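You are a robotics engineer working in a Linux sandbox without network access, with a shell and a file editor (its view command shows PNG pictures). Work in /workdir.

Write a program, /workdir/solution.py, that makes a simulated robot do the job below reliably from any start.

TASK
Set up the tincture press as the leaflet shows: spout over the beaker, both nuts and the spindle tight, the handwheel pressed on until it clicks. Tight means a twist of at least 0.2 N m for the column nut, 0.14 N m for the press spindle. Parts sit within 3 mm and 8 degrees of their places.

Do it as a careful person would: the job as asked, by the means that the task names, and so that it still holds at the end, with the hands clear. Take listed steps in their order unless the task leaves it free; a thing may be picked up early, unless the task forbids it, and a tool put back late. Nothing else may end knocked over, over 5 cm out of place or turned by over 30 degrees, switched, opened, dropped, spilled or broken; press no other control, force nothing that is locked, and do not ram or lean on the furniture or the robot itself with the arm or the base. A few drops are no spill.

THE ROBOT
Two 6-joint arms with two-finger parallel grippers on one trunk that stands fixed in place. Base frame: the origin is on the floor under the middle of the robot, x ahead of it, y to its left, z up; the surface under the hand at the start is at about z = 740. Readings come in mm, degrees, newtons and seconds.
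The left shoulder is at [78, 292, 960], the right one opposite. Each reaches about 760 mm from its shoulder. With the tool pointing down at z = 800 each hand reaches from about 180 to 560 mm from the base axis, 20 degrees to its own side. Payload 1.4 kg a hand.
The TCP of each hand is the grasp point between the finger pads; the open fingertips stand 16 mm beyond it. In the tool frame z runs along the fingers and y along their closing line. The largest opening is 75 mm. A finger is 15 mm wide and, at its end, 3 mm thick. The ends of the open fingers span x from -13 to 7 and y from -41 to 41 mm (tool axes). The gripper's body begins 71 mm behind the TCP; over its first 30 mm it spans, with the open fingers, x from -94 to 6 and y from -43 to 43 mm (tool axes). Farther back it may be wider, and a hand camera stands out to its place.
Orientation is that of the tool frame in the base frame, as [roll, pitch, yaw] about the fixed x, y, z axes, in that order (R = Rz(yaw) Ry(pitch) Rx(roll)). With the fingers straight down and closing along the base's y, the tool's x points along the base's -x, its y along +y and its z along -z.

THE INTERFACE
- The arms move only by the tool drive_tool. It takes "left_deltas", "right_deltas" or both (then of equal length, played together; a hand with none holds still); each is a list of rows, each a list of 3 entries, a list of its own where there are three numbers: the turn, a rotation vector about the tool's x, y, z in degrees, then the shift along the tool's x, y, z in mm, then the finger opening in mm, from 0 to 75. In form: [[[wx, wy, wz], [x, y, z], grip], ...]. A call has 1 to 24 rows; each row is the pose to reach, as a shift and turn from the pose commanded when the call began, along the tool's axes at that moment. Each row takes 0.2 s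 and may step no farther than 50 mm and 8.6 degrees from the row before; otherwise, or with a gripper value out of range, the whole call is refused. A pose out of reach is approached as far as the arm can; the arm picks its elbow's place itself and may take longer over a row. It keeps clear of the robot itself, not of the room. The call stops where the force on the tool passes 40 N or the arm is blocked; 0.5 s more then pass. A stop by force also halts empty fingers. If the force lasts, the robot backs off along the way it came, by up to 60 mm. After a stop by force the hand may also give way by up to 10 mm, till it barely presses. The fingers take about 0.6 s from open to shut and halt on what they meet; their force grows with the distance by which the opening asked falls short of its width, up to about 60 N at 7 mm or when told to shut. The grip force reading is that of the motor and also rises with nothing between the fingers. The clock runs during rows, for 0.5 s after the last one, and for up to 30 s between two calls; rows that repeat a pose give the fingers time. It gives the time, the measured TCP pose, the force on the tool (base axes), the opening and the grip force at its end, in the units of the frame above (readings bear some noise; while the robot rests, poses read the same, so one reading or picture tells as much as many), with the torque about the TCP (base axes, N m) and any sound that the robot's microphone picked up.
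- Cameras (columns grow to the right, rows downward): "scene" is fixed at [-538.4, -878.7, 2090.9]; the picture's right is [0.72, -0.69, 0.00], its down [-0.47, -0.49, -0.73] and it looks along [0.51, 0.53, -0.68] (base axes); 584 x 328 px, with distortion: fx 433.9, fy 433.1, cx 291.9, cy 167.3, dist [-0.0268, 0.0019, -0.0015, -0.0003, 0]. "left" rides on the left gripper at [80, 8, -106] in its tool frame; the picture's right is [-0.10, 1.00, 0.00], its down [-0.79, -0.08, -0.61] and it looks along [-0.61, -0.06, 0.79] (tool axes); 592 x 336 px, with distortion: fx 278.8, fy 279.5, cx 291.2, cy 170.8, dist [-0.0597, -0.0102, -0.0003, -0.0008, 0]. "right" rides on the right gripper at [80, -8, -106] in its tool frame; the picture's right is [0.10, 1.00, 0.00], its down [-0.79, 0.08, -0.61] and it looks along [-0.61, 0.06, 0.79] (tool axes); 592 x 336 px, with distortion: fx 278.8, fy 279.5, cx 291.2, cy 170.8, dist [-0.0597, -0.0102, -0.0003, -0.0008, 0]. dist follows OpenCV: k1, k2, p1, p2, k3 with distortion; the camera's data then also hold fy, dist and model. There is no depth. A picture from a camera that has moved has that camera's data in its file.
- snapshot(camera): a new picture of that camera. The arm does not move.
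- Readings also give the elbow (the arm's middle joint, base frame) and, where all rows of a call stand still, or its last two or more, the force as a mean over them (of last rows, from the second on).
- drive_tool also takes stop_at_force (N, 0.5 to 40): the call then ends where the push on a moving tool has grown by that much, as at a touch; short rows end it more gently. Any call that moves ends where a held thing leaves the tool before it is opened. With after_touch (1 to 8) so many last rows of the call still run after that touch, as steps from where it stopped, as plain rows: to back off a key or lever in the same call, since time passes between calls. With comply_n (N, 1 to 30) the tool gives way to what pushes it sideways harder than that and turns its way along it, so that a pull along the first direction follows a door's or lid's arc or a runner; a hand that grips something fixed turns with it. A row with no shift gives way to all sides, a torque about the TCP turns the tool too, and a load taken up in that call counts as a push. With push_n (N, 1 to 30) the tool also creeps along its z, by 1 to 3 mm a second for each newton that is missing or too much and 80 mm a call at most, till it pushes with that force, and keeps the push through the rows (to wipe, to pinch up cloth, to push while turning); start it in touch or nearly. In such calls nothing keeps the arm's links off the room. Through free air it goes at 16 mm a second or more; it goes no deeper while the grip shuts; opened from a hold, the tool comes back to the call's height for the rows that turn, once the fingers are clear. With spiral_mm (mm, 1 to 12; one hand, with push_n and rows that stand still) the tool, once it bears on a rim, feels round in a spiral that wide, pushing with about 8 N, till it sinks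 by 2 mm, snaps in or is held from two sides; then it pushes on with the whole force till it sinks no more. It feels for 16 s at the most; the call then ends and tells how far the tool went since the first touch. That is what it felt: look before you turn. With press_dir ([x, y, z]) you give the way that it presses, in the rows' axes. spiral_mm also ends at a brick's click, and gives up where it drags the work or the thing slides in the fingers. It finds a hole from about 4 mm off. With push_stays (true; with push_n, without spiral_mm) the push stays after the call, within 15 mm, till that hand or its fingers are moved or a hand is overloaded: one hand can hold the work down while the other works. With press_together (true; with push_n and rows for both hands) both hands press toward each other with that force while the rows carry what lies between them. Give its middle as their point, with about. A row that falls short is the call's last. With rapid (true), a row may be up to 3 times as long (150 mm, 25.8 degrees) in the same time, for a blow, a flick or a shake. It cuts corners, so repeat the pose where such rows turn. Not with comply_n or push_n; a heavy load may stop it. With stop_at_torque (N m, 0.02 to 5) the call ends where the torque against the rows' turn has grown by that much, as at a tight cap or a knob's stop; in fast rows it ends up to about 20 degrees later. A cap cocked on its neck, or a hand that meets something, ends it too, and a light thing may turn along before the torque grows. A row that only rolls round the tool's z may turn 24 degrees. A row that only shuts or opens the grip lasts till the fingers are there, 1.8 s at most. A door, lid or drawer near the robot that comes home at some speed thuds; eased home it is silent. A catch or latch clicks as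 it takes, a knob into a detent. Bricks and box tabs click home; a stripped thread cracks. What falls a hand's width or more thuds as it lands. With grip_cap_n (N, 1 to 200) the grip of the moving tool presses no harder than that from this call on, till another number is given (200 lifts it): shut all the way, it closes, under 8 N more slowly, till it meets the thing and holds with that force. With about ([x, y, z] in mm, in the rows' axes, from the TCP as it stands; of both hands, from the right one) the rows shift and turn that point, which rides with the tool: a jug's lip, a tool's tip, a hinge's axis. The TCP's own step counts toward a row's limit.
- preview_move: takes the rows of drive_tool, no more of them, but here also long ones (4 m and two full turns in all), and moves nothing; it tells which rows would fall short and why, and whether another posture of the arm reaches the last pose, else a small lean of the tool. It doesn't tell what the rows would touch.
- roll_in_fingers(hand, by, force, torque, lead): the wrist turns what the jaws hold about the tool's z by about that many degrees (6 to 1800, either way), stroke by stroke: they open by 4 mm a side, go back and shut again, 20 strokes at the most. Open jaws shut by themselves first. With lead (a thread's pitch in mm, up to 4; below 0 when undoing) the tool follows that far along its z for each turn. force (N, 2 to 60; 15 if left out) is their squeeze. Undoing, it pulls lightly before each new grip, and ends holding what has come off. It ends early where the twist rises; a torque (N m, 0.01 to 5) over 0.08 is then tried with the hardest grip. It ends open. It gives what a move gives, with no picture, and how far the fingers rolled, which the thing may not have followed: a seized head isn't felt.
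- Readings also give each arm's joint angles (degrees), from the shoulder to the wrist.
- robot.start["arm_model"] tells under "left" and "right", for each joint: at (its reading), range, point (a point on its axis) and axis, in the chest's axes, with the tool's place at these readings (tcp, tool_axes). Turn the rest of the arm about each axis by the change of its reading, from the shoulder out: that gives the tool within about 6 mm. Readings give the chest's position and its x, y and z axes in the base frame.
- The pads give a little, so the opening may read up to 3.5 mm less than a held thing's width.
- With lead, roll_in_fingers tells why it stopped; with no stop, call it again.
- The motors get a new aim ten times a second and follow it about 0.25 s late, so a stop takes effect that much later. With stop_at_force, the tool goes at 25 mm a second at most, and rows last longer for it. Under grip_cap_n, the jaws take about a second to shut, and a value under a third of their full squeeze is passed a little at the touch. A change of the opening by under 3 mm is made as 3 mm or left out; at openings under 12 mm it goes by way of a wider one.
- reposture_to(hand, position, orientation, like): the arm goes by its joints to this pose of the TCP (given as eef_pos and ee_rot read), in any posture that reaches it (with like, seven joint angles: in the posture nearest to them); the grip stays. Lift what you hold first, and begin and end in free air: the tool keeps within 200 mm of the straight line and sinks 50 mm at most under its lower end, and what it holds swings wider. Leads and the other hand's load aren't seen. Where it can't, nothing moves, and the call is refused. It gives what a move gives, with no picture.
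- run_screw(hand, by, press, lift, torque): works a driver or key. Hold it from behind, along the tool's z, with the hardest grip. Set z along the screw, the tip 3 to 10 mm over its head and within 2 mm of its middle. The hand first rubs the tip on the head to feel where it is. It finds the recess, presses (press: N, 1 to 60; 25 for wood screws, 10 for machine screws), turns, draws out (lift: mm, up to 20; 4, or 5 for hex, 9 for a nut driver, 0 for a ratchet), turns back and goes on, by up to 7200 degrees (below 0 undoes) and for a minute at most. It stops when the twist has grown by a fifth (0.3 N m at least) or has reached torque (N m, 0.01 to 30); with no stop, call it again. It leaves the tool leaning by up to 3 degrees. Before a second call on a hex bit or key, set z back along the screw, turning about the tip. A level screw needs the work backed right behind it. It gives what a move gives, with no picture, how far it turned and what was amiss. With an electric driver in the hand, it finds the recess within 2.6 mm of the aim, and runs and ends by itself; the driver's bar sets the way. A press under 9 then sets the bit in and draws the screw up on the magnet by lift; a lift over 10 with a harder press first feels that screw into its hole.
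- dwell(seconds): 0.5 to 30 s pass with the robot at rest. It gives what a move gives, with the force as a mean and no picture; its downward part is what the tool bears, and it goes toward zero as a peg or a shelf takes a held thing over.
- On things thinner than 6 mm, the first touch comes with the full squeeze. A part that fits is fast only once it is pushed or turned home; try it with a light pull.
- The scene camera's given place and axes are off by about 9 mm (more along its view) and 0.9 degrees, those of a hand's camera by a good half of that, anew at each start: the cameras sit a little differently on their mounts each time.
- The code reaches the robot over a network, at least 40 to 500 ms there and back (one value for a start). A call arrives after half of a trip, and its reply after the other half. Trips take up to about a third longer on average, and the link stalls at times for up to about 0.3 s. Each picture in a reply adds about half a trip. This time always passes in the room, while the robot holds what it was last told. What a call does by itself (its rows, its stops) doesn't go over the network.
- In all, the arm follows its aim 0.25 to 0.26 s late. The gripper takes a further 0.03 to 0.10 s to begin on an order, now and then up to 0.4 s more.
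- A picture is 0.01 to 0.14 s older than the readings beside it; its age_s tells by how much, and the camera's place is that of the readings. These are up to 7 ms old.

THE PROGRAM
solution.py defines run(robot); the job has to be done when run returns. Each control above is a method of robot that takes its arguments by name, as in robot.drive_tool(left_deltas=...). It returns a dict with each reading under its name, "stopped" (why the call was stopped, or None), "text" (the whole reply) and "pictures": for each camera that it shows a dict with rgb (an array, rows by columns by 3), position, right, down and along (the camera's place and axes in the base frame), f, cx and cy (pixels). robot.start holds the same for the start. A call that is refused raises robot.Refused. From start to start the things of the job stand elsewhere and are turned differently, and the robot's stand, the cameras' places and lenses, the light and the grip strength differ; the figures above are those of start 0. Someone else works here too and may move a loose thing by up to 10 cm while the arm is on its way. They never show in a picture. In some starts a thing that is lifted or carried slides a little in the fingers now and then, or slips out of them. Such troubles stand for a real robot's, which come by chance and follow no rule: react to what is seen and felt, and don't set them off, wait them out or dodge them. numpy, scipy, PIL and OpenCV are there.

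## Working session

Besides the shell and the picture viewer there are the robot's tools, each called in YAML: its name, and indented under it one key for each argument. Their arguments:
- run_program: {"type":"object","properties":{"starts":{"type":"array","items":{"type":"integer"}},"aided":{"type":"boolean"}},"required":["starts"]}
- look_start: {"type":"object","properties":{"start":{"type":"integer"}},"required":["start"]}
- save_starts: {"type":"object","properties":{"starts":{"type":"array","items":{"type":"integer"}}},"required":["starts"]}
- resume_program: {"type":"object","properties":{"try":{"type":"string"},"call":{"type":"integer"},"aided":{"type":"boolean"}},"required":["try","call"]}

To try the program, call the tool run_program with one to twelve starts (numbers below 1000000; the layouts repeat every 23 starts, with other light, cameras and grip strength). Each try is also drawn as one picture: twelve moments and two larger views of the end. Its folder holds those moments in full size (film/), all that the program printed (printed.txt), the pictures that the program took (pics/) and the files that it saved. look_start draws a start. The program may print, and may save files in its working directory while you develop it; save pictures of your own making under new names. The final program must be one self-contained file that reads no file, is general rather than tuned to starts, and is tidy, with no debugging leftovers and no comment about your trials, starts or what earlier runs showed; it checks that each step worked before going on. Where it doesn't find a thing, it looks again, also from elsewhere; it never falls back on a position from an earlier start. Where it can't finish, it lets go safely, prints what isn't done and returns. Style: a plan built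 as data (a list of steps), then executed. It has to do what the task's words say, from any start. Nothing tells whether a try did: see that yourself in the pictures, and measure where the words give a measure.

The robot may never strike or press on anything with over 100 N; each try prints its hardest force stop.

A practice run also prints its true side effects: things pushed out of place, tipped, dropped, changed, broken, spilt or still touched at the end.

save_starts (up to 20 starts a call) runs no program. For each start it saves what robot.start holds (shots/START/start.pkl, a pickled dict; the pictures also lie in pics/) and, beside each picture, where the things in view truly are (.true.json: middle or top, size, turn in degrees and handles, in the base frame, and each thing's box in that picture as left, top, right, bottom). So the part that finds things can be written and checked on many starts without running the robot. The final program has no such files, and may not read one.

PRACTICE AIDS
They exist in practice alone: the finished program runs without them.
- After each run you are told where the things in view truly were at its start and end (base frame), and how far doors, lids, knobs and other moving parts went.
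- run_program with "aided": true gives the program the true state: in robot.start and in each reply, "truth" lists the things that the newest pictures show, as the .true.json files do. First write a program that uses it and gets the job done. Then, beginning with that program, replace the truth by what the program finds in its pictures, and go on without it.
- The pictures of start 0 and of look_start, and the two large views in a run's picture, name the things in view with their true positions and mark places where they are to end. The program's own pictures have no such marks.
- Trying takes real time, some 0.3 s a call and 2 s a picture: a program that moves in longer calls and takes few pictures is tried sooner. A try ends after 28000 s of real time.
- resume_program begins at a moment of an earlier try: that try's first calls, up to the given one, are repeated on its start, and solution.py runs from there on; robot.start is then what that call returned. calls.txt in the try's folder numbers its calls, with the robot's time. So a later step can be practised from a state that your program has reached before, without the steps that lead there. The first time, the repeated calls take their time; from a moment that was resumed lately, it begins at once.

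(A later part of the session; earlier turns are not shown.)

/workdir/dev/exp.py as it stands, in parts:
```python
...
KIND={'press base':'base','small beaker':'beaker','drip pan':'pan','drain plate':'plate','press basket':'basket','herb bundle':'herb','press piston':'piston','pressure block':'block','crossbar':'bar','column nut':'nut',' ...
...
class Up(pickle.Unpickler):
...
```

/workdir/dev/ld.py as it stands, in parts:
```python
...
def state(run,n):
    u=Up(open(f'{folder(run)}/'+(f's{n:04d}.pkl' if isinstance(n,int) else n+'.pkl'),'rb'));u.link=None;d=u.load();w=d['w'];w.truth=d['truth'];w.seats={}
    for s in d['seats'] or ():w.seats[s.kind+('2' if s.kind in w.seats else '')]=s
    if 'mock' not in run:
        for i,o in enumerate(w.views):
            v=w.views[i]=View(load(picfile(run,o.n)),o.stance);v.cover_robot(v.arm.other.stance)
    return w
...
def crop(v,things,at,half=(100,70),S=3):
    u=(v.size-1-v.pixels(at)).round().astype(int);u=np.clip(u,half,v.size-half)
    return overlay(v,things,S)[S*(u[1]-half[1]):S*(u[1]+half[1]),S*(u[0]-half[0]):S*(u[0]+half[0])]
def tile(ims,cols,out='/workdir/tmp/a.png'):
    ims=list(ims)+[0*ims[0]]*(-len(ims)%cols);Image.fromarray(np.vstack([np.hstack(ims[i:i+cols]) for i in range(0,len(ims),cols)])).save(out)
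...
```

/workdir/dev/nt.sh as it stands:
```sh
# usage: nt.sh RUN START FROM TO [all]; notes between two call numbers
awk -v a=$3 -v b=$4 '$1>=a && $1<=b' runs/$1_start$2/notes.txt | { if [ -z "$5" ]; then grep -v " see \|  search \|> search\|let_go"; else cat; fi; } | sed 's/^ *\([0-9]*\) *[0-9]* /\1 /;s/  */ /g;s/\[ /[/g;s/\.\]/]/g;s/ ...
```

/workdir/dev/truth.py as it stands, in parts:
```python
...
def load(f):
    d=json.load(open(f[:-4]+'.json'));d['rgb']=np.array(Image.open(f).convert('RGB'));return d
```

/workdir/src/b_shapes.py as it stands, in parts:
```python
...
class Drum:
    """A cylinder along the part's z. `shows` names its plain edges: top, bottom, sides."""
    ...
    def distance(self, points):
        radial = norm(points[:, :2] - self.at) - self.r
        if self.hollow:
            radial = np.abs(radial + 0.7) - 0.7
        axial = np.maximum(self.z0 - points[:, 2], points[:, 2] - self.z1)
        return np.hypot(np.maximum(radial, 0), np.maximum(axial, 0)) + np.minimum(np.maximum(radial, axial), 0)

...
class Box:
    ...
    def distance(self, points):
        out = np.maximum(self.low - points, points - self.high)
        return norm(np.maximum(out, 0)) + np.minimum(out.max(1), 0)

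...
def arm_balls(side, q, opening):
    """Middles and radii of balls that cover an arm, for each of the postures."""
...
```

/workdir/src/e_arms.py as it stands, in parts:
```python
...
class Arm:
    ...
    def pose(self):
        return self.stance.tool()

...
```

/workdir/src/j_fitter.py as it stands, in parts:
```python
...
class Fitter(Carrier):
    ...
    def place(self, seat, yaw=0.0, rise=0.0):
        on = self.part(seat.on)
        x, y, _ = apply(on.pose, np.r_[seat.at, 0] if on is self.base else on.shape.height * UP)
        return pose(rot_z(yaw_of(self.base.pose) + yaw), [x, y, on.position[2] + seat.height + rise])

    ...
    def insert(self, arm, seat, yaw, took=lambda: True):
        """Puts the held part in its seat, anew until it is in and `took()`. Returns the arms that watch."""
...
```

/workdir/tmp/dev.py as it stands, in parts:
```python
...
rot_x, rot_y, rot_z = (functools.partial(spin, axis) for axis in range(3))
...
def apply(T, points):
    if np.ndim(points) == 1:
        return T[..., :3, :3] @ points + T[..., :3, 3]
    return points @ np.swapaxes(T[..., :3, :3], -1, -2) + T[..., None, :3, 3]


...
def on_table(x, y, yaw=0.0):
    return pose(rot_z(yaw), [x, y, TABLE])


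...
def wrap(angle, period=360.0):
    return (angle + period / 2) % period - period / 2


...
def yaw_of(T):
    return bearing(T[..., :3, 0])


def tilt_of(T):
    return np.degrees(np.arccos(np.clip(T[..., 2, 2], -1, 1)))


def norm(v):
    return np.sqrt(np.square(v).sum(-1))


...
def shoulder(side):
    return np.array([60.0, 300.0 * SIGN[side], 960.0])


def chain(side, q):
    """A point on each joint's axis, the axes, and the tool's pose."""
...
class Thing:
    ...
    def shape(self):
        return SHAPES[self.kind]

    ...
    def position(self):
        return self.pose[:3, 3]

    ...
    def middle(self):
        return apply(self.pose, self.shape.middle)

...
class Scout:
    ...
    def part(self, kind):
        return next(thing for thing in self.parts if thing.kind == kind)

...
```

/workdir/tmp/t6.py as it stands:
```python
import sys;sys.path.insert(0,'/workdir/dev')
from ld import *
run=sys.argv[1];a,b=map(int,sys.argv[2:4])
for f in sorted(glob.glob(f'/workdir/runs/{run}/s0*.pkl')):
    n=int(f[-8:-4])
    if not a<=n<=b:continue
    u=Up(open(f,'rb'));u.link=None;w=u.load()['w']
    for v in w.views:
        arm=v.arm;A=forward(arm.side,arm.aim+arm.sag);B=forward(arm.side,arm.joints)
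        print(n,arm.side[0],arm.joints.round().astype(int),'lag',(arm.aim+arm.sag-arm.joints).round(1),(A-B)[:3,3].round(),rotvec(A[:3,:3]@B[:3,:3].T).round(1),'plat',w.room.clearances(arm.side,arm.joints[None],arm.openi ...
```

```bash
cd /workdir; python tmp/t6.py 018_start0 70 110; python tmp/t6.py 018_start3 30 66;
```

```text
70 l [  3  11 135   2  63 -35] lag [-0.1  1.4  0.3 -0.5  0.1  0. ] [-3.  1. -9.] [0.1 1.3 0.1] plat 114.0
72 l [  3  11 135   2  63 -35] lag [0.2 1.2 0.8 1.2 0.8 0.5] [-13.   2. -13.] [0.6 3.4 0.6] plat 115.0
74 l [  3  12 135   2  63 -35] lag [0.1 0.9 0.9 1.  0.6 0.5] [-13.   2. -11.] [0.4 3.1 0.6] plat 115.0
78 l [  1   6 134   9  62 -37] lag [-0.5 -0.9  0.2  0.8 -0.5 -0.7] [-2.  2.  3.] [-0.1 -0.2 -0.3] plat 110.0
80 l [ 36  15 128  37  50 -90] lag [-0.1  0.4 -0.1  0.4 -1.  -0.8] [-2. -1. -0.] [-0.7  0.8 -0.5] plat 21.0
82 l [ 42  22 132  22  49 -83] lag [ 0.   0.6  1.5 -1.  -0.9  0.1] [-9.  4. -6.] [0.1 1.5 0. ] plat -11.0
85 l [ 42  23 132  21  50 -83] lag [ 1.2  2.1  2.5 -5.9 -0.3  1.9] [ -9.  -2. -15.] [-0.3  0.3  0.2] plat -11.0
91 l [ 40  15 121  46  54 -95] lag [ 0.6  0.7  2.7 -4.4  0.4  0.6] [ -3.  -0. -14.] [-0.1 -0.8 -0.1] plat 29.0
93 l [ 43  20 127  33  54 -91] lag [ 1.5  3.2  2.9 -5.5 -0.3  1.8] [-14.   2. -24.] [ 0.9  1.4 -0. ] plat -3.0
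96 l [ 44  23 128  29  54 -89] lag [ 1.7  3.   2.8 -6.9 -0.4  2. ] [-11.  -3. -22.] [-0.3  0.3 -0.1] plat -14.0
102 l [  35   18  119   50   50 -101] lag [ 1.3  0.4  3.8 -6.3 -1.3  1.3] [ -9.  -6. -15.] [-1.6 -0.3 -0.1] plat 40.0
104 l [ 40  21 125  36  50 -96] lag [ 2.   3.6  3.9 -7.6 -1.3  2.8] [-19.  -2. -28.] [0.3 2.1 0.2] plat 8.0
107 l [ 42  25 127  30  50 -93] lag [ 1.6  3.2  2.8 -7.1 -0.7  2.2] [-12.  -3. -22.] [-0.3  0.7  0. ] plat -8.0
30 r [  7 -13 141  39  85 -14] lag [ 0.1  0.3  1.2 -0.9 -0.8 -0.6] [-4.  2. -6.] [0.6 0.6 0.9] plat 31.0
33 l [  8 -13 138  47  91  -4] lag [ 0.8 -0.1  0.8 -1.  -0.4  0. ] [-1. -4. -3.] [-0.5 -0.2 -0.8] plat 53.0
35 l [36 32 84 48 90  0] lag [ 0.3  1.3 -0.7 -0.4  0.   0.6] [ 1. -5. -6.] [-0.   0.2  0.3] plat 141.0
38 r [-20 -18 140  45  89   9] lag [-0.2 -0.6  5.  -5.3  0.9  1.7] [ -6.  -0. -19.] [-0.8 -0.7 -2.1] plat 35.0
40 r [  8  12 108  38  93  15] lag [-0.   1.2  2.6 -4.5  1.2  1.2] [  4.  -2. -17.] [-0.6 -0.8 -1.6] plat 40.0
43 l [  8  19 104  48  97  26] lag [ 0.4  1.   1.2 -0.9  0.9  0.5] [ -4.   0. -10.] [1.  1.1 0.2] plat 40.0
46 r [-12  19 102  45  88   2] lag [-0.2  1.   4.1 -4.6  0.4  1. ] [ -6.  -0. -23.] [-0.1  0.7 -1.3] plat 40.0
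49 l [-18  19 105  48  98  29] lag [ 0.2  0.9  0.7 -0.6  0.7  0.5] [-2.  0. -8.] [0.3 1.  0.4] plat 40.0
51 l [21 48 67 31 93  8] lag [-0.   1.7 -1.3 -0.2 -0.4 -0.4] [ 4. -2. -8.] [-0.1  0.2 -0.5] plat 40.0
53 l [ 13  53  47  65  85 -15] lag [-0.1  1.2 -0.1  0.3 -0.6 -0.4] [-2.  0. -9.] [-0.2  1.4 -0.4] plat 40.0
55 l [ -7  52  50  64  83 -20] lag [ 0.2 -0.2 -0.7  0.6 -0.6 -0.3] [ 1. -3.  5.] [-0.5 -0.4 -0.7] plat 40.0
57 l [ 23  38 101 -15  90   7] lag [ 0.1  0.8  1.1 -1.1  0.5  0.3] [ -4.   1. -11.] [0.3 0.7 0.4] plat 40.0
61 l [ 22  42 106 -25  92   8] lag [ 0.3 -1.3  2.7  4.3 -1.7 -0.8] [-27.   3. -17.] [ 1.8  5.4 -2.2] plat 40.0
63 l [ 20  35 119 -30  92   7] lag [ 0.9 -1.   1.8  4.2 -2.8 -1.2] [-26.  -5. -14.] [ 1.2  4.9 -3.8] plat 40.0
```

```bash
cd /workdir; cat > tmp/t9.py <<'E'
import sys;sys.path.insert(0,'/workdir/dev')
from ld import *
D=sum([pickle.load(open(f'/workdir/runs/019_start{s}/pv.pkl','rb')) for s in (0,1)],[])
def feats(side,q):
    pts,r=arm_balls(side,q,60);P,_,T=chain(side,q);hand=pts[15:];hr=r[15:]
    drum=Drum(0.001,895,985,at=shoulder(side)[:2]).distance(hand)-hr
    a,b=P[1],P[2];t=np.clip((hand-a)@(b-a)/264**2,0,1);up=norm(hand-a-t[:,None]*(b-a))-hr
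    return round(drum.min()),round(up.min()),P[2].round().astype(int),T[:3,3].round().astype(int)
for side,q in (('right',[-20,-18,140,45,89,9]),('right',[-20,-18.6,145,40,89,9]),('left',[-20,-19,139,48,92,10]),('right',[-18,-18,138,51,92,11]),('right',[7,-13,141,39,85,-14])):print(side,q,feats(side,np.array(q,float)))
print('BODY')
for side,T,q,gap,txt,_ in D:
    if 'body' in txt:print(side[0],q.round().astype(int),round(gap),feats(side,q))
print('OK')
ok=[(feats(d[0],d[2]),d) for d in D if 'every' in d[4]]
for f,d in sorted(ok,key=lambda e:e[0][0])[:8]+sorted(ok,key=lambda e:e[1][2][1])[:5]:print(d[0][0],d[2].round().astype(int),round(d[3]),f)
E
python tmp/t9.py; sed -n 34,40p runs/018_start3/calls.txt
```

```text
right [-20, -18, 140, 45, 89, 9] (50, 35, array([   2, -279, 1211]), array([ 242, -356,  888]))
right [-20, -18.6, 145, 40, 89, 9] (43, 23, array([   0, -278, 1210]), array([ 235, -353,  869]))
left [-20, -19, 139, 48, 92, 10] (47, 34, array([  -2,  277, 1210]), array([233, 361, 895]))
right [-18, -18, 138, 51, 92, 11] (45, 33, array([   1, -281, 1211]), array([ 228, -352,  896]))
right [7, -13, 141, 39, 85, -14] (74, 55, array([  21, -305, 1217]), array([ 261, -271,  870]))
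BODY
l [ 45 -50 144  49 103  17] 59 (18, 15, array([ -69,  430, 1129]), array([204, 192, 960]))
l [ 23 -42 134  82  79 -65] 48 (40, 36, array([ -83,  361, 1157]), array([150, 269, 960]))
r [ -5 -45 154  39  75 -22] 22 (40, 26, array([-105, -286, 1148]), array([ 238, -290,  900]))
r [  7 -36 147  58  90   2] 6 (-13, -14, array([ -75, -317, 1173]), array([ 178, -285,  900]))
r [ -8 -39 134  82  93  55] 49 (40, 35, array([ -84, -281, 1166]), array([ 151, -286,  960]))
r [-17 -65 153  39  88  -2] 36 (14, -5, array([-150, -237, 1072]), array([ 242, -350,  960]))
r [-38   8 166 -43  88  -2] 13 (141, 129, array([ 105, -335, 1221]), array([ 292, -474,  790]))
r [ 36 -69 151  49 111  18] 41 (-6, -18, array([-124, -431, 1056]), array([ 213, -247,  960]))
r [-57 -33 149  32 101  17] 25 (54, 36, array([  -6, -197, 1182]), array([ 160, -489,  900]))
l [-53 -50 142  51  82 -11] 48 (20, 21, array([ -49,  155, 1131]), array([176, 428, 960]))
r [-19 -61 157  24  84  -3] 20 (50, 31, array([-140, -233, 1088]), array([ 276, -358,  960]))
r [ -1 -26 144  39  88  -4] 46 (52, 34, array([ -36, -298, 1197]), array([ 266, -302,  900]))
r [  2 -37 140  81 109 -79] 47 (45, 39, array([ -80, -304, 1170]), array([ 151, -393,  960]))
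OK
r [-14 -37 134  65  94  12] 53 (36, 29, array([ -75, -267, 1171]), array([ 202, -338,  960]))
l [ -5 -40 135  66  86 -12] 55 (38, 32, array([ -88,  287, 1163]), array([196, 309, 960]))
l [ 13 -44 140  51  79 -17] 72 (39, 38, array([ -98,  338, 1151]), array([232, 238, 960]))
r [-28 -55 142  66  60 -45] 53 (42, 42, array([-113, -208, 1112]), array([ 193, -309,  960]))
l [  9 -11 135  64  90   0] 12 (44, 24, array([  30,  305, 1219]), array([189, 280, 900]))
r [ 43 -49 137  75 109  47] 48 (51, 53, array([ -71, -422, 1133]), array([ 154, -246,  960]))
l [-28 -23 141  44  86 -11] 50 (57, 42, array([ -13,  261, 1203]), array([234, 390, 900]))
l [  6 -15 135  53  89 -10] 60 (59, 47, array([  12,  305, 1215]), array([239, 286, 900]))
r [-28 -55 142  66  60 -45] 53 (42, 42, array([-113, -208, 1112]), array([ 193, -309,  960]))
r [-25 -52 153  30  52 -29] 23 (79, 60, array([-109, -221, 1124]), array([ 279, -308,  960]))
l [-15 -51 149  58  36 -60] 24 (68, 49, array([-120,  253, 1125]), array([214, 225, 960]))
r [ 43 -49 137  75 109  47] 48 (51, 53, array([ -71, -422, 1133]), array([ 154, -246,  960]))
r [-55 -44 139  59  66 -40] 53 (62, 59, array([ -34, -164, 1148]), array([ 186, -406,  960]))
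34 58.7 s drive_tool
35 58.8 s snapshot
36 62.6 s drive_tool
37 64.2 s drive_tool
38 64.2 s snapshot
39 67.0 s drive_tool
40 67.0 s snapshot
```

```bash
cd /workdir; for s in 11 18; do grep -n "STEP\|FAILED\|SETB" runs/018_start$s/notes.txt | cut -c1-130 | tail -14; done
```

```text
1:   0    0 STEP 0 find the parts
5:  17   16 STEP 1 draw the base near
28:  45   99 SETBACK stopped in row 6 (left hand): the held thing left the tool; the commanded pose is now the measured one ['plac
39:  59  125 STEP 2 stand the beaker in the brass ring
64:  90  186 SETBACK the beaker sits askew ['stack']
88: 124  244 SETBACK the beaker sits askew ['stack']
112: 156  295 SETBACK the beaker sits askew ['stack']
136: 186  344 STEP 3 set the drip pan in the steel ring, its spout over the beaker
159: 212  426 SETBACK the jaws missed the pan ['stack', 'fetch', 'take', 'grasp']
177: 229  457 SETBACK the jaws missed the pan ['stack', 'fetch', 'take', 'grasp']
187: 242  478 SETBACK the jaws missed the pan ['stack', 'fetch', 'take', 'grasp']
205: 259  509 SETBACK the jaws missed the pan ['stack', 'fetch', 'take', 'grasp']
223: 278  546 SETBACK the jaws missed the pan ['stack', 'fetch', 'take', 'grasp']
225: 282  552 FAILED 3 pan
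1:   0    0 STEP 0 find the parts
5:  17   19 STEP 1 draw the base near
32:  49  109 STEP 2 stand the beaker in the brass ring
56:  73  159 STEP 3 set the drip pan in the steel ring, its spout over the beaker
97: 103  231 SETBACK the jaws missed the pan ['stack', 'fetch', 'take', 'grasp']
127: 128  288 SETBACK the jaws missed the pan ['stack', 'fetch', 'take', 'grasp']
141: 143  318 SETBACK the jaws missed the pan ['stack', 'fetch', 'take', 'grasp']
159: 160  352 SETBACK the jaws missed the pan ['stack', 'fetch', 'take', 'grasp']
202: 186  408 SETBACK the pan could not be taken ['stack', 'fetch', 'take']
204: 188  412 FAILED 3 pan
```

```bash
cd /workdir; sh dev/nt.sh 018 11 186 242 all | cut -c1-110 | head -36; echo; sh dev/nt.sh 018 18 73 104 all | cut -c1-110| head -42
```

```text
186 see r base s0.79 e[4 0 1] z102 t1/0 beaker s0.72 e[4 -3 -4] z42 t5/8
186 > stack rel[0 0 0] tilt0.0 yaw22 beaker s0.72 e[5 -2 -2] z42 t0/8
186 DONE 2 beaker
186 STEP 3 set the drip pan in the steel ring, its spout over the beaker
186 take pan .
188 see r
188 search pan (.) .
188 > search True pan s0.67 e[7 -4 0] z11 t0/0
188 > confirm True pan s0.67 e[7 -4 0] z11 t0/0
188 grasp R pan [31 22 24]p40
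190 see r pan s0.64 e[7 -3 0] z11 t0/0
193 see r pan s0.62 e[7 -3 0] z11 t0/0
196 see r pan s0.75 e[8 0 0] z36 t1/2
196 > grasp local[8.6 36.8 19.4] open4.2 pitch38 pan s0.75 e[8 0 0] z36 t1/2
196 set_down R  .
198 see r pan s0.82 e[4 -3 -1] z36 t2/2
200 let_go R - [426 -324 740]p180 .
203 see r pan s0.66 e[1 -3 0] z11 t0/0
203 take pan .
205 see r
205 search pan (.) .
205 > search True pan s0.65 e[4 -2 0] z11 t0/0
205 > confirm True pan s0.65 e[4 -2 0] z11 t0/0
205 grasp R pan [37 -7 24]p10
207 see r pan s0.76 e[4 -3 0] z11 t0/0
210 see r pan s0.79 e[3 -3 0] z11 t0/0
212 SETBACK the jaws missed the pan ['stack', 'fetch', 'take', 'grasp']
212 recover
216 take pan .
218 see r
218 search pan (.) .
218 > search True pan s0.71 e[9 -26 0] z11 t0/0
218 > confirm False pan s0.71 e[9 -26 0] z11 t0/0
220 see r
220 search pan (.) .
220 > search True pan s0.74 e[17 -10 0] z11 t0/0

73 see r base s0.73 e[7 -1 1] z102 t0/0 beaker s0.87 e[6 -1 0] z40 t1/0
73 > stack rel[0.1 -0.3 -0.2] tilt0.3 yaw105 beaker s0.87 e[7 0 0] z40 t0/0
73 DONE 2 beaker
73 STEP 3 set the drip pan in the steel ring, its spout over the beaker
73 take pan .
76 see l
76 search pan (.) .
76 > search True pan s0.61 e[12 -2 0] z11 t0/0
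76 > confirm False pan s0.61 e[12 -2 0] z11 t0/0
79 see l
79 search pan (.) .
79 > search True pan s0.72 e[4 -23 0] z11 t0/0
79 > confirm False pan s0.72 e[4 -23 0] z11 t0/0
81 see l
81 search pan (.) .
81 > search True pan s0.83 e[9 0 0] z11 t0/0
81 > confirm False pan s0.83 e[9 0 0] z11 t0/0
83 see l
83 search pan (.) .
83 > search True pan s0.64 e[11 -3 0] z11 t0/0
83 > confirm False pan s0.64 e[11 -3 0] z11 t0/0
85 see l
85 search pan (.) .
85 > search True pan s0.58 e[16 -4 0] z11 t0/0
85 > confirm False pan s0.58 e[16 -4 0] z11 t0/0
88 see l
88 search pan (.) .
88 > search True pan s0.79 e[9 -1 0] z11 t0/0
88 > confirm False pan s0.79 e[9 -1 0] z11 t0/0
91 see l
91 search pan (.) .
91 > search True pan s0.77 e[15 -3 0] z11 t0/0
91 > confirm False pan s0.77 e[15 -3 0] z11 t0/0
94 see l
94 search pan (.) .
94 > search True pan s0.70 e[10 0 0] z11 t0/0
94 > confirm False pan s0.70 e[10 0 0] z11 t0/0
96 see l
96 search pan (.) .
96 > search True pan s0.56 e[8 0 0] z11 t0/0
96 > confirm True pan s0.56 e[8 0 0] z11 t0/0
96 grasp L pan [36 8 25]p20
```

```bash
cd /workdir; python dev/ld.py 018_start11 205:pan 210:pan 218:pan 220:pan; cp tmp/a.png tmp/b.png;  python dev/ld.py 018_start18 76:pan 79:pan 85:pan 96:pan; python -c "
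from PIL import Image
import numpy as np
a=np.vstack([np.array(Image.open('/workdir/tmp/b.png')),np.array(Image.open('/workdir/tmp/a.png'))]);Image.fromarray(a).resize((900,1260)).save('/workdir/tmp/a.png')"; python - <<'E'
import sys;sys.path.insert(0,'/workdir/dev')
from ld import *
for run,ns in (('018_start11',(188,205,210,218,220)),('018_start18',(73,76,79,81,85,96))):
    for n in ns:
        w=state(run,n);p=w.part('pan');t=[x for x in w.truth if x['name']=='drip pan'][0];print(run,n,round(yaw_of(p.pose)),t['yaw'] if 'yaw' in t else t, p.position.round())
E
```

```text
018_start11 188 -100 -99.0 [600.  38. 740.]
018_start11 205 -162 -158.0 [ 422. -322.  740.]
018_start11 210 -170 -158.0 [ 423. -322.  740.]
018_start11 218 -165 -150.0 [ 421. -318.  740.]
018_start11 220 10 -150.0 [ 420. -318.  740.]
018_start18 73 174 174.0 [348. 177. 740.]
018_start18 76 174 174.0 [348. 177. 740.]
018_start18 79 156 174.0 [349. 178. 740.]
018_start18 81 -24 174.0 [350. 178. 740.]
018_start18 85 150 174.0 [347. 177. 740.]
018_start18 96 173 174.0 [350. 178. 740.]
```

View /workdir/tmp/a.png

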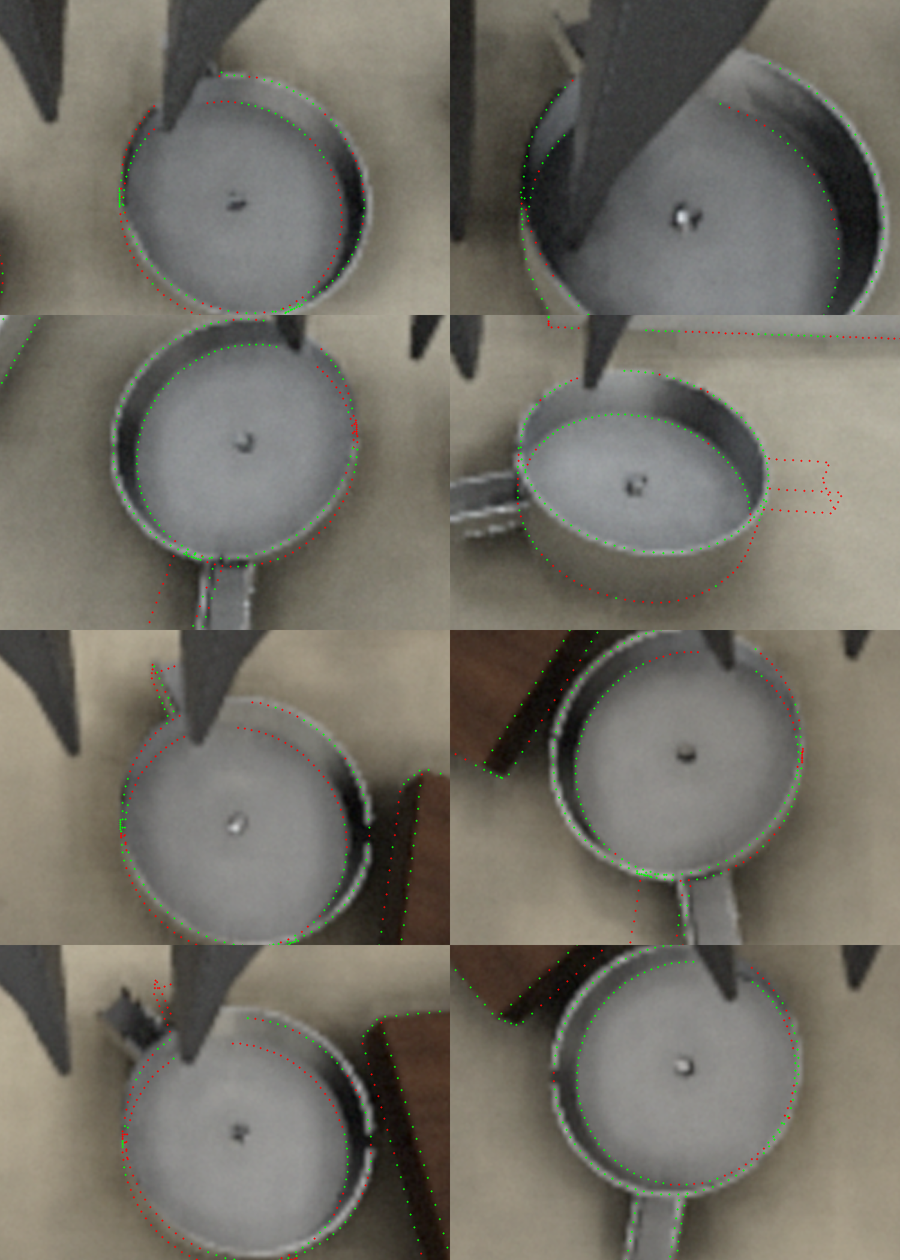

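```bash
cd /workdir; sh dev/nt.sh 018 14 104 197 | cut -c1-150 | grep -v "confirm\|take"; echo; grep -n "STEP\|FAILED\|SETB" runs/018_start7/notes.txt | cut -c1-110 | tail -16; grep "> stack" runs/018_start{0,3,7,14}/notes.txt | cut -c10-140
```

```text
104 > stack rel[0.4 -0.6 -0.1] tilt0.2 yaw97 beaker s0.73 e[0 3 0] z40 t0/0
104 DONE 2 beaker
104 STEP 3 set the drip pan in the steel ring, its spout over the beaker
107 grasp L pan [-37 -7 24]p10
115 > grasp local[-7.3 36.3 21.7] open4.0 pitch10 pan s0.59 e[-3 10 3] z53 t1/0
115 insert L pan 0
130 > touch_down rel[-2.3 -0 5.6] tilt0.3 yaw0 pan s0.85 e[0 0 0] z79 t0/1
132 > ease_down False rel[-2.9 -0.6 4.4] tilt0.2 yaw0 pan s0.79 e[0 1 0] z78 t0/1 lag[0 1.9 -0.1 0.5 -1.2 -0.1]
154 > touch_down rel[-2.6 0.1 5 ] tilt0.3 yaw0 pan s0.82 e[0 0 0] z78 t0/1
157 > ease_down True rel[-0.5 0.6 -0.3] tilt2.6 yaw-0 pan s0.64 e[1 1 -1] z73 t3/0 lag[0.1 1.3 -0.2 1.5 -0.8 0.2]
157 > insert reach423 pitch10
162 SETBACK the pan sits askew ['stack']
162 recover
169 grasp L pan [13 35 24]p30
177 > grasp local[8.1 -35.9 26.4] open3.0 pitch26 pan s0.88 e[0 1 1] z112 t1/0
177 insert L pan 0
191 > touch_down rel[-0 -0.3 5.4] tilt0.4 yaw0 pan s0.89 e[-1 0 1] z78 t0/1
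193 > ease_down True rel[0.1 -0.1 -0.3] tilt1.1 yaw-0 pan s0.70 e[0 0 -1] z74 t1/1 lag[0.1 1.4 -0.4 0.8 0.5 -0.1]
193 > insert reach424 pitch25
197 > stack rel[-0.4 -0.1 0.2] tilt0.5 yaw-2 pan s0.79 e[0 0 0] z73 t0/0
197 DONE 3 pan
197 STEP 4 lay the drain plate on the pan's pin

1:   0    0 STEP 0 find the parts
5:  17   21 STEP 1 draw the base near
8:  17   21 STEP 2 stand the beaker in the brass ring
29:  40   91 SETBACK the beaker sits askew ['stack']
52:  68  143 STEP 3 set the drip pan in the steel ring, its spout over the beaker
98: 113  290 STEP 4 lay the drain plate on the pan's pin
173: 183  437 SETBACK the plate sits askew ['stack']
176: 187  445 SETBACK the arms cannot get there ['stack', 'fetch', 'take', 'best']
179: 189  450 SETBACK the arms cannot get there ['stack', 'fetch', 'take', 'best']
182: 191  455 SETBACK the arms cannot get there ['stack', 'fetch', 'take', 'best']
185: 193  460 SETBACK the arms cannot get there ['stack', 'fetch', 'take', 'best']
187: 195  465 FAILED 4 plate
start0/notes.txt:  44   88 > stack rel[0. 0. 0.] tilt0.0 yaw-37 beaker s0.46 e[ 6  1 -2] z42 t0/8
start0/notes.txt:  78  148 > stack rel[-0.1 -0.  -0.5] tilt0.7 yaw-0 pan s0.82 e[3 3 0] z73 t1/0
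start3/notes.txt: 540  794 > stack rel[0.1 0.5 0.5] tilt0.7 yaw-30 beaker s0.66 e[ 15 -10  -4] z44 t1/0
start3/notes.txt: 585  887 > stack rel[0.3 0.3 0.1] tilt0.8 yaw-1 pan s0.77 e[11 -8  0] z73 t1/0
start7/notes.txt:  68  143 > stack rel[ 0.2 -0.1  0.4] tilt0.3 yaw-90 beaker s0.59 e[-1 -6  0] z40 t0/0
start7/notes.txt: 113  290 > stack rel[-0.3  0.6  0.4] tilt0.5 yaw-0 pan s0.64 e[ 1 -4  0] z73 t0/0
start14/notes.txt: 104  224 > stack rel[ 0.4 -0.6 -0.1] tilt0.2 yaw97 beaker s0.73 e[0 3 0] z40 t0/0
start14/notes.txt: 197  409 > stack rel[-0.4 -0.1  0.2] tilt0.5 yaw-2 pan s0.79 e[0 0 0] z73 t0/0
start14/notes.txt: 249  514 > stack rel[-0.1  0.  -1.7] tilt0.2 yaw68 plate s0.78 e[-1  2  0] z70 t0/0
start14/notes.txt: 276  573 > stack rel[-0.3  0.3  0.5] tilt0.3 yaw82 basket s0.74 e[-1  2  0] z100 t0/0
start14/notes.txt: 300  626 > stack rel[-1.4 -1.  -3.5] tilt0.2 yaw52 herb s0.74 e[-2  1 -3] z99 t0/0
start14/notes.txt: 326  678 > stack rel[-0.  -0.2 -1.1] tilt0.2 yaw-0 piston s0.79 e[-2  2 -1] z138 t0/0
start14/notes.txt: 348  719 > stack rel[-0.5  0.1 -1.3] tilt0.3 yaw22 block s0.84 e[-2  1  0] z158 t0/1
start14/notes.txt: 397  815 > stack rel[ 0.  -0.5  0.8] tilt0.2 yaw-180 bar s0.66 e[-3  2  2] z189 t0/0
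start14/notes.txt: 801 1856 > stack rel[ 0.  -0.2  1. ] tilt0.2 yaw121 wheel s0.78 e[-2  3  0] z248 t0/0
```

```bash
cd /workdir; cat > tmp/t10.py <<'E'
import sys;sys.path.insert(0,'/workdir/dev')
from ld import *
run=sys.argv[1];kind=sys.argv[2];a,b=map(int,sys.argv[3:5])
for f in sorted(glob.glob(f'/workdir/runs/{run}/s0*.pkl')):
    n=int(f[-8:-4])
    if not a<=n<=b:continue
    u=Up(open(f,'rb'));u.link=None;d=u.load();w=d['w'];seat=[s for s in d['seats'] if s.kind==kind.rstrip('2')][kind.endswith('2')];t=seat.thing
    if t is None:continue
    arm=t.parent if isinstance(t.parent,Arm) else w.views[0].arm
    P=w.place(seat);tr=[x for x in d['truth'] if KIND[x['name']]==t.kind];tb=[x for x in d['truth'] if KIND[x['name']]=='base'];true=''
    if tr and tb:
        tr=min(tr,key=lambda x:norm(x['centre']-t.middle));tb=tb[0];B=on_table(*tb['centre'][:2],tb['yaw']);c=np.array(tr['centre'],float)
        if kind=='pan':c=c+rot_z(tr['yaw'])@[0,11.6,0]
        true=f"true{(c-apply(B,np.r_[seat.at,0]))[:2].round(1)} z{c[2]-P[2,3]-t.shape.middle[2]:.0f} t{tr['tilt']} y{wrap(tr['yaw']-tb['yaw']):.0f}"
    print(n,len(w.views),'mid',(t.middle-apply(P,t.shape.middle*[0,0,1])+(0 if kind!='pan' else t.pose[:3,:3]@[0,12,0])).round(1),f't{tilt_of(t.pose):.0f} y{wrap(yaw_of(t.pose)-yaw_of(w.base.pose)):.0f} s{t.support:.2f}/{w.base.support:.2f}',true,'lag',(arm.aim+arm.sag-arm.joints).round(1))
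E
python tmp/t10.py 018_start14 pan 116 163 | sed 's/  */ /g'; python tmp/t10.py 018_start7 plate 113 185| sed 's/  */ /g'
```

```text
118 1 mid [-2.8 3.3 26. ] t0 y0 s0.80/0.66 true[-3.4 3.4] z24 t0 y-3 lag [-0.1 1.2 0. -0.8 0.3 -0.5]
120 1 mid [-2. 1.7 6.2] t0 y-0 s0.85/0.74 true[-2.3 2.2] z6 t0 y-4 lag [ 0. 0.2 -0.8 0.3 -0.2 -0. ]
122 1 mid [-1.1 1.8 7.4] t1 y0 s0.83/0.74 true[-1.4 2.4] z7 t0 y-3 lag [ 0. 0.2 -0.9 0.5 -0.2 -0.1]
124 1 mid [-0.4 1.4 10.1] t1 y-0 s0.86/0.74 true[-1.3 2.2] z10 t0 y-4 lag [-0. 0.3 -0.8 0.5 -0.3 0. ]
126 1 mid [-1. 1.6 11.3] t1 y-0 s0.86/0.73 true[-1.3 2.2] z11 t1 y-4 lag [-0. 0.4 -0.9 0.3 -0.3 -0.1]
128 1 mid [ 0.4 0.5 11.8] t1 y0 s0.88/0.72 true[-0.4 1.4] z11 t1 y-3 lag [-0. 0.4 -0.8 0.5 -0.4 -0.1]
130 1 mid [-1. 2.1 5.6] t0 y0 s0.85/0.76 true[-1.4 2.4] z6 t1 y-3 lag [ 0.1 1.9 -0.9 0.6 -0.4 -0.1]
132 1 mid [-1.7 2.4 4.4] t0 y0 s0.79/0.77 true[-2.4 2.4] z5 t1 y-3 lag [ 0. 1.9 -0.1 0.5 -1.2 -0.1]
136 2 mid [-1.1 2.9 12.3] t1 y1 s0.83/0.75 true[-1.4 3.4] z12 t2 y-3 lag [-0.1 -0. -0.5 0.3 -0.3 -0.1]
139 2 mid [-0.5 1.9 10.2] t1 y-0 s0.85/0.74 true[-1.2 2. ] z10 t1 y-5 lag [ 0. 0.3 -0.8 0.4 -0.4 -0. ]
142 2 mid [ 2. -0.4 13.1] t1 y-0 s0.84/0.75 true[ 1.8 -0. ] z12 t1 y-5 lag [-0.1 0.3 -0.6 0.4 -0.3 -0. ]
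145 2 mid [ 1.5 0.8 12.7] t1 y0 s0.86/0.75 true[0.7 1.2] z12 t1 y-4 lag [ 0.1 0.4 -0.7 0.4 -0.4 -0. ]
148 2 mid [ 1. 1.1 11.5] t1 y0 s0.82/0.76 true[0.7 1.2] z11 t1 y-4 lag [ 0. 0.4 -0.9 0.6 -0.4 -0.1]
151 2 mid [ 0.6 0.7 11.6] t1 y-0 s0.88/0.75 true[-0.3 0.2] z11 t1 y-4 lag [-0.1 0.3 -0.8 0.5 -0.3 -0. ]
154 2 mid [-1. 2.4 5. ] t0 y0 s0.82/0.78 true[-1.3 2.2] z5 t1 y-4 lag [ 0. 1.8 -0.8 0.5 -0.3 -0. ]
157 2 mid [-0.1 0.4 -0.3] t3 y-0 s0.64/0.77 true[-1.2 -1. ] z-0 t0 y-5 lag [ 0.1 1.3 -0.2 1.5 -0.8 0.2]
162 2 mid [0.2 1. 1.5] t5 y0 s0.70/0.72 true[-1.2 -1. ] z-0 t0 y-5 lag [ 0.2 -0.4 -1.3 1.1 -0.3 0.6]
115 1 mid [369.6 249.1 -65.4] t0 y-43 s0.48/0.00 true[348. 240.9] z-66 t0 y12 lag [ 0. 1. -0.7 -1. 0.5 0.4]
117 1 mid [369.6 249. -65.4] t0 y-43 s0.00/0.00 true[348. 240.9] z-66 t0 y12 lag [ 0.3 1.5 -0.8 -0.4 0.7 0.7]
120 1 mid [369.7 249. -65.4] t0 y-43 s0.00/0.00 true[348. 240.9] z-66 t0 y12 lag [ 0. -0.1 -0. -0. 0.1 0.2]
123 1 mid [369.7 249. -65.4] t0 y-43 s0.00/0.00 true[348. 240.9] z-66 t0 y12 lag [-0. -1.7 0.1 0.4 0. 0.1]
125 1 mid [369.7 249. -65.4] t0 y-43 s0.00/0.00 true[348. 240.9] z-66 t0 y12 lag [ 0.1 -1.8 0.6 -0.7 -1.1 -0.6]
130 1 mid [369.6 249.1 -65.4] t0 y-43 s0.00/0.00 true[348. 240.9] z-66 t0 y12 lag [-0.4 -1.1 0.5 0.7 -0.6 -0.4]
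132 1 mid [355.5 244.4 -65.4] t0 y-43 s0.78/0.00 true[348. 240.9] z-66 t0 y12 lag [ 0.1 1. 0. -1.1 0.3 -0.6]
134 1 mid [354.3 243.9 -65.4] t0 y-43 s0.70/0.00 true[348. 240.9] z-66 t0 y12 lag [ 0. -2.3 1.6 1. 0.2 -0.5]
138 1 mid [290.5 230.1 -65.4] t0 y-43 s0.10/0.00 true[345. 239.9] z-66 t0 y13 lag [-0.1 0.3 2.4 4.6 -0.3 0.9]
141 1 mid [290.5 230.2 -65.4] t0 y-43 s0.06/0.00 true[345. 239.9] z-66 t0 y13 lag [-0.2 -1.8 0.9 -0.2 -0.3 -0.1]
143 1 mid [352.8 246.8 -65.4] t0 y-43 s0.76/0.00 true[345. 239.9] z-66 t0 y13 lag [ 0.3 1.6 -0.8 0.6 0.8 0.4]
147 1 mid [307.2 263.7 -65.4] t0 y-67 s0.63/0.00 true[302. 257.9] z-66 t0 y15 lag [ 0.6 0.8 2.3 5.5 -1.1 1.4]
149 1 mid [264. 280.8 -65.4] t0 y-61 s0.65/0.00 true[258. 273.9] z-66 t0 y18 lag [ 0.6 0.9 2.5 4.6 -1.2 1.3]
151 1 mid [220.5 298.8 -65.4] t0 y-61 s0.67/0.00 true[214. 291.9] z-66 t0 y20 lag [ 0.6 0.7 2.1 5. -1.3 1.6]
154 1 mid [220.1 297.9 -65.4] t0 y-61 s0.76/0.00 true[211. 290.9] z-66 t0 y21 lag [ 0.3 -1.6 0.8 0.9 0.4 0.2]
156 1 mid [221.5 294. -65.4] t0 y-61 s0.76/0.00 true[211. 290.9] z-66 t0 y21 lag [-0.4 1.4 -0.7 0.7 -0.6 0.5]
158 1 mid [221.3 293.5 -65.4] t0 y-58 s0.76/0.00 true[211. 290.9] z-66 t0 y21 lag [-0.3 1.7 -1.5 -0.5 -0.5 -0.4]
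161 1 mid [220.6 293.4 -65.4] t0 y-58 s0.75/0.00 true[211. 290.9] z-66 t0 y21 lag [-0.1 -0. 0.2 -0. 0.1 0.1]
164 1 mid [206.1 292.3 -25. ] t1 y-58 s0.80/0.00 true[198. 288.9] z-26 t0 y21 lag [ 0. -1.5 0.4 1.3 0.1 0.2]
166 1 mid [-2.6 0.9 31.6] t1 y-104 s0.89/0.77 true[-6. 2.9] z33 t1 y-25 lag [ 0. 1.1 0.3 -0.3 0.4 0.5]
168 1 mid [ 2. -2.3 17.5] t1 y-105 s0.82/0.79 true[-1. -0.1] z20 t2 y-26 lag [ 0. -0. 0. 0. 0.2 0.1]
170 1 mid [ 2.5 -0. 17.6] t1 y-105 s0.84/0.82 true[-1. 1.9] z20 t2 y-26 lag [ 0.1 0. -0.2 0.2 0.1 0.1]
172 1 mid [-0.5 1. 8.5] t1 y-105 s0.55/0.79 true[-4. 2.9] z11 t1 y-26 lag [-0.1 1.5 -0.2 0.2 0. 0.1]
174 1 mid [0.8 1.4 3.3] t1 y-105 s0.63/0.78 true[-3. 3.9] z7 t1 y-25 lag [-0.3 1.5 0.7 0.8 -0.6 0.1]
176 1 mid [0.8 1.5 3.9] t1 y-105 s0.72/0.78 true[-2. 2.9] z7 t2 y-26 lag [-0. 1.4 0.5 1.5 -0.1 -0. ]
179 1 mid [ 1.3 -1. -2.2] t0 y-105 s0.87/0.77 true[-2. 0.9] z-0 t0 y-26 lag [-0. 0.9 0.7 3.5 -0.5 -0. ]
183 1 mid [ 3.4 -2.5 -3.2] t2 y-105 s0.85/0.80 true[-2. -0.1] z-0 t0 y-26 lag [ 0.3 -0.8 -0.4 0.6 0.5 0.2]
```

```bash
cd /workdir; python dev/ld.py 018_start14 128:pan 191:pan 197:pan; cp tmp/a.png tmp/b.png;  python dev/ld.py 018_start7 170:plate 179:plate 183:plate; python -c "
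from PIL import Image
import numpy as np
a=np.vstack([np.array(Image.open('/workdir/tmp/b.png')),np.array(Image.open('/workdir/tmp/a.png'))]);Image.fromarray(a).resize((1000,1400)).save('/workdir/tmp/a.png')"; python tmp/t10.py 018_start14 pan 170 250 | sed 's/  */ /g;s/lag.*//' | awk 'NR%3==0'; python tmp/t10.py 018_start7 pan 90 185 | sed 's/  */ /g;s/lag.*//' | awk 'NR%4==0'
```

```text
177 1 mid [-5.3 5.6 39.7] t1 y-1 s0.88/0.56 true[-6. 4.4] z39 t0 y-8 
183 1 mid [-1.6 1.7 9.1] t1 y-0 s0.86/0.57 true[-1. 1.4] z9 t1 y-8 
189 1 mid [ 1.1 -0.7 10.6] t1 y-0 s0.90/0.60 true[ 1. -0.6] z10 t1 y-8 
197 1 mid [-0.3 0.8 -0.2] t2 y-0 s0.79/0.63 true[-1. 0.4] z-0 t0 y-8 
204 1 mid [-0.3 0.4 0.2] t0 y-2 s0.00/0.00 true[-1. 0.4] z-0 t0 y-8 
211 1 mid [-0.2 0.6 0.7] t0 y-2 s0.54/0.83 true[-1. 0.4] z-0 t0 y-8 
217 1 mid [-0.2 0.6 0.8] t1 y-2 s0.51/0.85 true[-1. 0.4] z-0 t0 y-8 
225 1 mid [-0.2 0.6 0.7] t1 y-2 s0.51/0.86 true[-0. 0.4] z-0 t0 y-8 
235 2 mid [-0.2 0.6 0.8] t1 y-2 s0.54/0.87 true[-0. -0.6] z-0 t0 y-8 
244 2 mid [-0.2 0.6 0.8] t1 y-2 s0.54/0.84 true[-1. 0.4] z-0 t0 y-8 
99 1 mid [-14.2 256.9 -19.2] t4 y-84 s0.52/0.50 true[-18.9 251.1] z-21 t2 y-95 
107 1 mid [-1.5 0.5 2.6] t1 y0 s0.79/0.70 true[-2.1 -0.3] z3 t2 y-11 
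117 1 mid [-0.7 0.2 0.4] t0 y-0 s0.00/0.00 true[-1. -0.1] z-0 t0 y-12 
130 1 mid [-0.7 0.2 0.4] t0 y-0 s0.00/0.00 true[-1. -0.1] z-0 t0 y-12 
141 1 mid [-0.7 0.2 0.4] t0 y-0 s0.00/0.00 true[-1. -0.1] z-0 t0 y-12 
151 1 mid [-0.7 0.2 0.4] t0 y-0 s0.00/0.00 true[-1. -0.1] z-0 t0 y-12 
161 1 mid [-0.7 0.2 0.4] t0 y-0 s0.00/0.00 true[-1. -0.1] z-0 t0 y-12 
170 1 mid [-0.6 0.1 0.2] t0 y-0 s0.72/0.82 true[-1. -0.1] z-0 t0 y-12 
179 1 mid [-0.5 0.1 0.2] t1 y-1 s0.88/0.77 true[-1.1 -0.3] z-0 t0 y-11 
```

View /workdir/tmp/a.png

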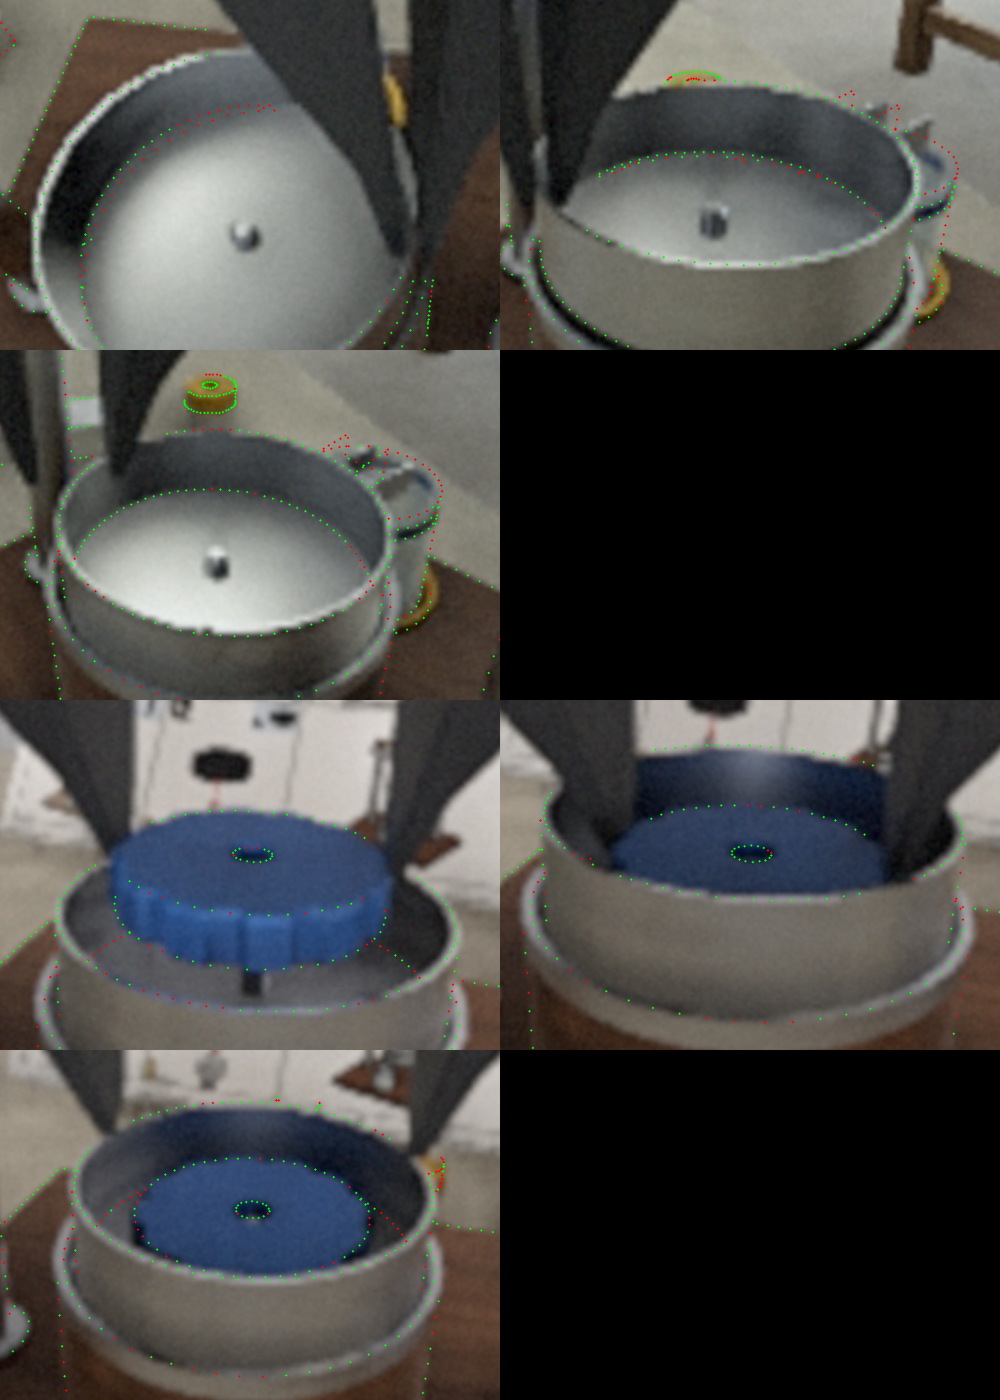

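```bash
cd /workdir; python tmp/t10.py 018_start11 beaker 66 92 | sed 's/  */ /g;s/lag.*//'; python tmp/t10.py 018_start0 beaker 25 45 | sed 's/  */ /g;s/lag.*//'; python tmp/t10.py 018_start2 beaker 95 135 | sed 's/  */ /g;s/lag.*//'; cat > tmp/t11.py <<'E'
import sys;sys.path.insert(0,'/workdir/dev')
from ld import *
ims=[]
for a in sys.argv[2:]:
    s,n=a.split(':');w=state('018_start'+s if '_' not in s else s,int(n));t=w.part(sys.argv[1])
    ims+=[crop(v,w.things,t.middle,(70,70),3) for v in w.views]
tile(ims,4)
E
python tmp/t11.py beaker 11:86 11:90 0:40 0:44 2:133 3:529
```

```text
67 1 mid [ -54.3 -363.7 -20.1] t0 y-46 s0.63/0.00 true[ -47.8 -367.6] z-20 t0 y-51 
70 1 mid [ -65.2 -359.9 22.3] t4 y-46 s0.51/0.00 true[ -56.8 -362.6] z23 t1 y-52 
72 1 mid [-2.9 -8.9 21.8] t1 y13 s0.62/0.76 true[-2.8 -6.6] z26 t2 y9 
74 1 mid [-2.1 -2.2 3.8] t0 y14 s0.56/0.79 true[-1.8 0.4] z8 t3 y10 
76 1 mid [-1. -2.5 4.5] t0 y14 s0.62/0.78 true[-0.8 -0.6] z9 t3 y10 
78 1 mid [-1.1 -1.9 5. ] t0 y14 s0.62/0.73 true[-0.8 0.4] z10 t3 y10 
80 1 mid [-0.3 -1.7 5.2] t1 y14 s0.59/0.78 true[0.2 0.4] z10 t3 y10 
82 1 mid [-3.8 -3. 1.9] t0 y15 s0.63/0.80 true[-3.8 -0.6] z6 t2 y10 
84 1 mid [-4.5 -3.2 -0. ] t0 y15 s0.61/0.80 true[-3.8 -1.6] z4 t2 y10 
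86 1 mid [-4.5 -3.1 0.2] t1 y14 s0.65/0.81 true[-3.8 -1.6] z4 t2 y10 
90 1 mid [-5.1 -3.4 0.6] t2 y14 s0.60/0.79 true[-4.8 -2.6] z4 t0 y7 
25 1 mid [ -81.2 -456.8 -20. ] t0 y-73 s0.65/0.00 true[ -83.5 -450.7] z-20 t0 y-92 
28 1 mid [ -86.1 -445. 17.9] t5 y-73 s0.82/0.00 true[ -88.5 -437.7] z19 t0 y-91 
30 1 mid [ 2.1 0.3 31.4] t4 y-37 s0.71/0.63 true[-3.5 2.3] z36 t4 y-55 
32 1 mid [ 2.2 -1.5 9.6] t0 y-38 s0.83/0.64 true[-3.5 1.3] z14 t1 y-56 
34 1 mid [ 4. -1. 10.8] t1 y-38 s1.00/0.68 true[-2.5 1.3] z15 t1 y-56 
36 1 mid [ 3. -0.9 10.7] t1 y-37 s1.00/0.62 true[-2.5 2.3] z15 t1 y-55 
38 1 mid [ 0.5 -0.4 0.4] t0 y-37 s0.00/0.65 true[-5.5 2.3] z5 t1 y-55 
40 1 mid [ 0.5 -0.6 -0.3] t0 y-38 s0.00/0.61 true[-5.5 2.3] z4 t0 y-56 
44 1 mid [ 0.6 -0.5 -1.3] t3 y-37 s0.46/0.75 true[-2.5 1.3] z2 t8 y-56 
97 2 mid [ 4.2 -1.9 17.9] t1 y-30 s0.94/0.72 true[ 2.7 -1.3] z18 t5 y-13 
100 2 mid [ 4.4 -1.7 18.7] t1 y-30 s0.71/0.71 true[ 2.7 -1.3] z19 t5 y-13 
103 2 mid [ 4.6 -1.5 18.4] t0 y-30 s0.73/0.73 true[ 2.7 -1.3] z19 t5 y-13 
106 2 mid [ 3.1 -2.6 15.8] t1 y-31 s0.94/0.75 true[ 1.7 -2.3] z16 t4 y-13 
109 2 mid [ 3. -1.5 17.8] t3 y-30 s0.74/0.70 true[ 1.7 -1.3] z18 t4 y-13 
112 2 mid [ 4.6 -0.4 21.3] t2 y-30 s0.87/0.72 true[ 2.7 -0.3] z22 t6 y-13 
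115 2 mid [ 4.9 -0.9 20.3] t1 y-30 s0.77/0.71 true[ 2.7 -0.3] z21 t5 y-13 
118 2 mid [ 5. -0.9 19.9] t1 y-30 s0.97/0.72 true[ 2.7 -0.3] z21 t5 y-13 
121 2 mid [ 2.9 -1.7 17. ] t1 y-31 s0.97/0.91 true[ 0.7 -1.3] z17 t4 y-13 
124 2 mid [ 3.6 -2.4 16.8] t2 y-30 s0.91/0.73 true[ 1.7 -1.3] z17 t4 y-13 
127 2 mid [ 3.7 -2.2 15.6] t1 y-30 s0.97/0.74 true[ 1.7 -1.3] z16 t4 y-13 
130 2 mid [ 3.7 -2.5 15.6] t2 y-30 s1.00/0.73 true[ 1.7 -2.3] z16 t4 y-13 
133 2 mid [ 4.1 -2.5 15.4] t2 y-30 s1.00/0.71 true[ 1.7 -2.3] z16 t4 y-13 
```

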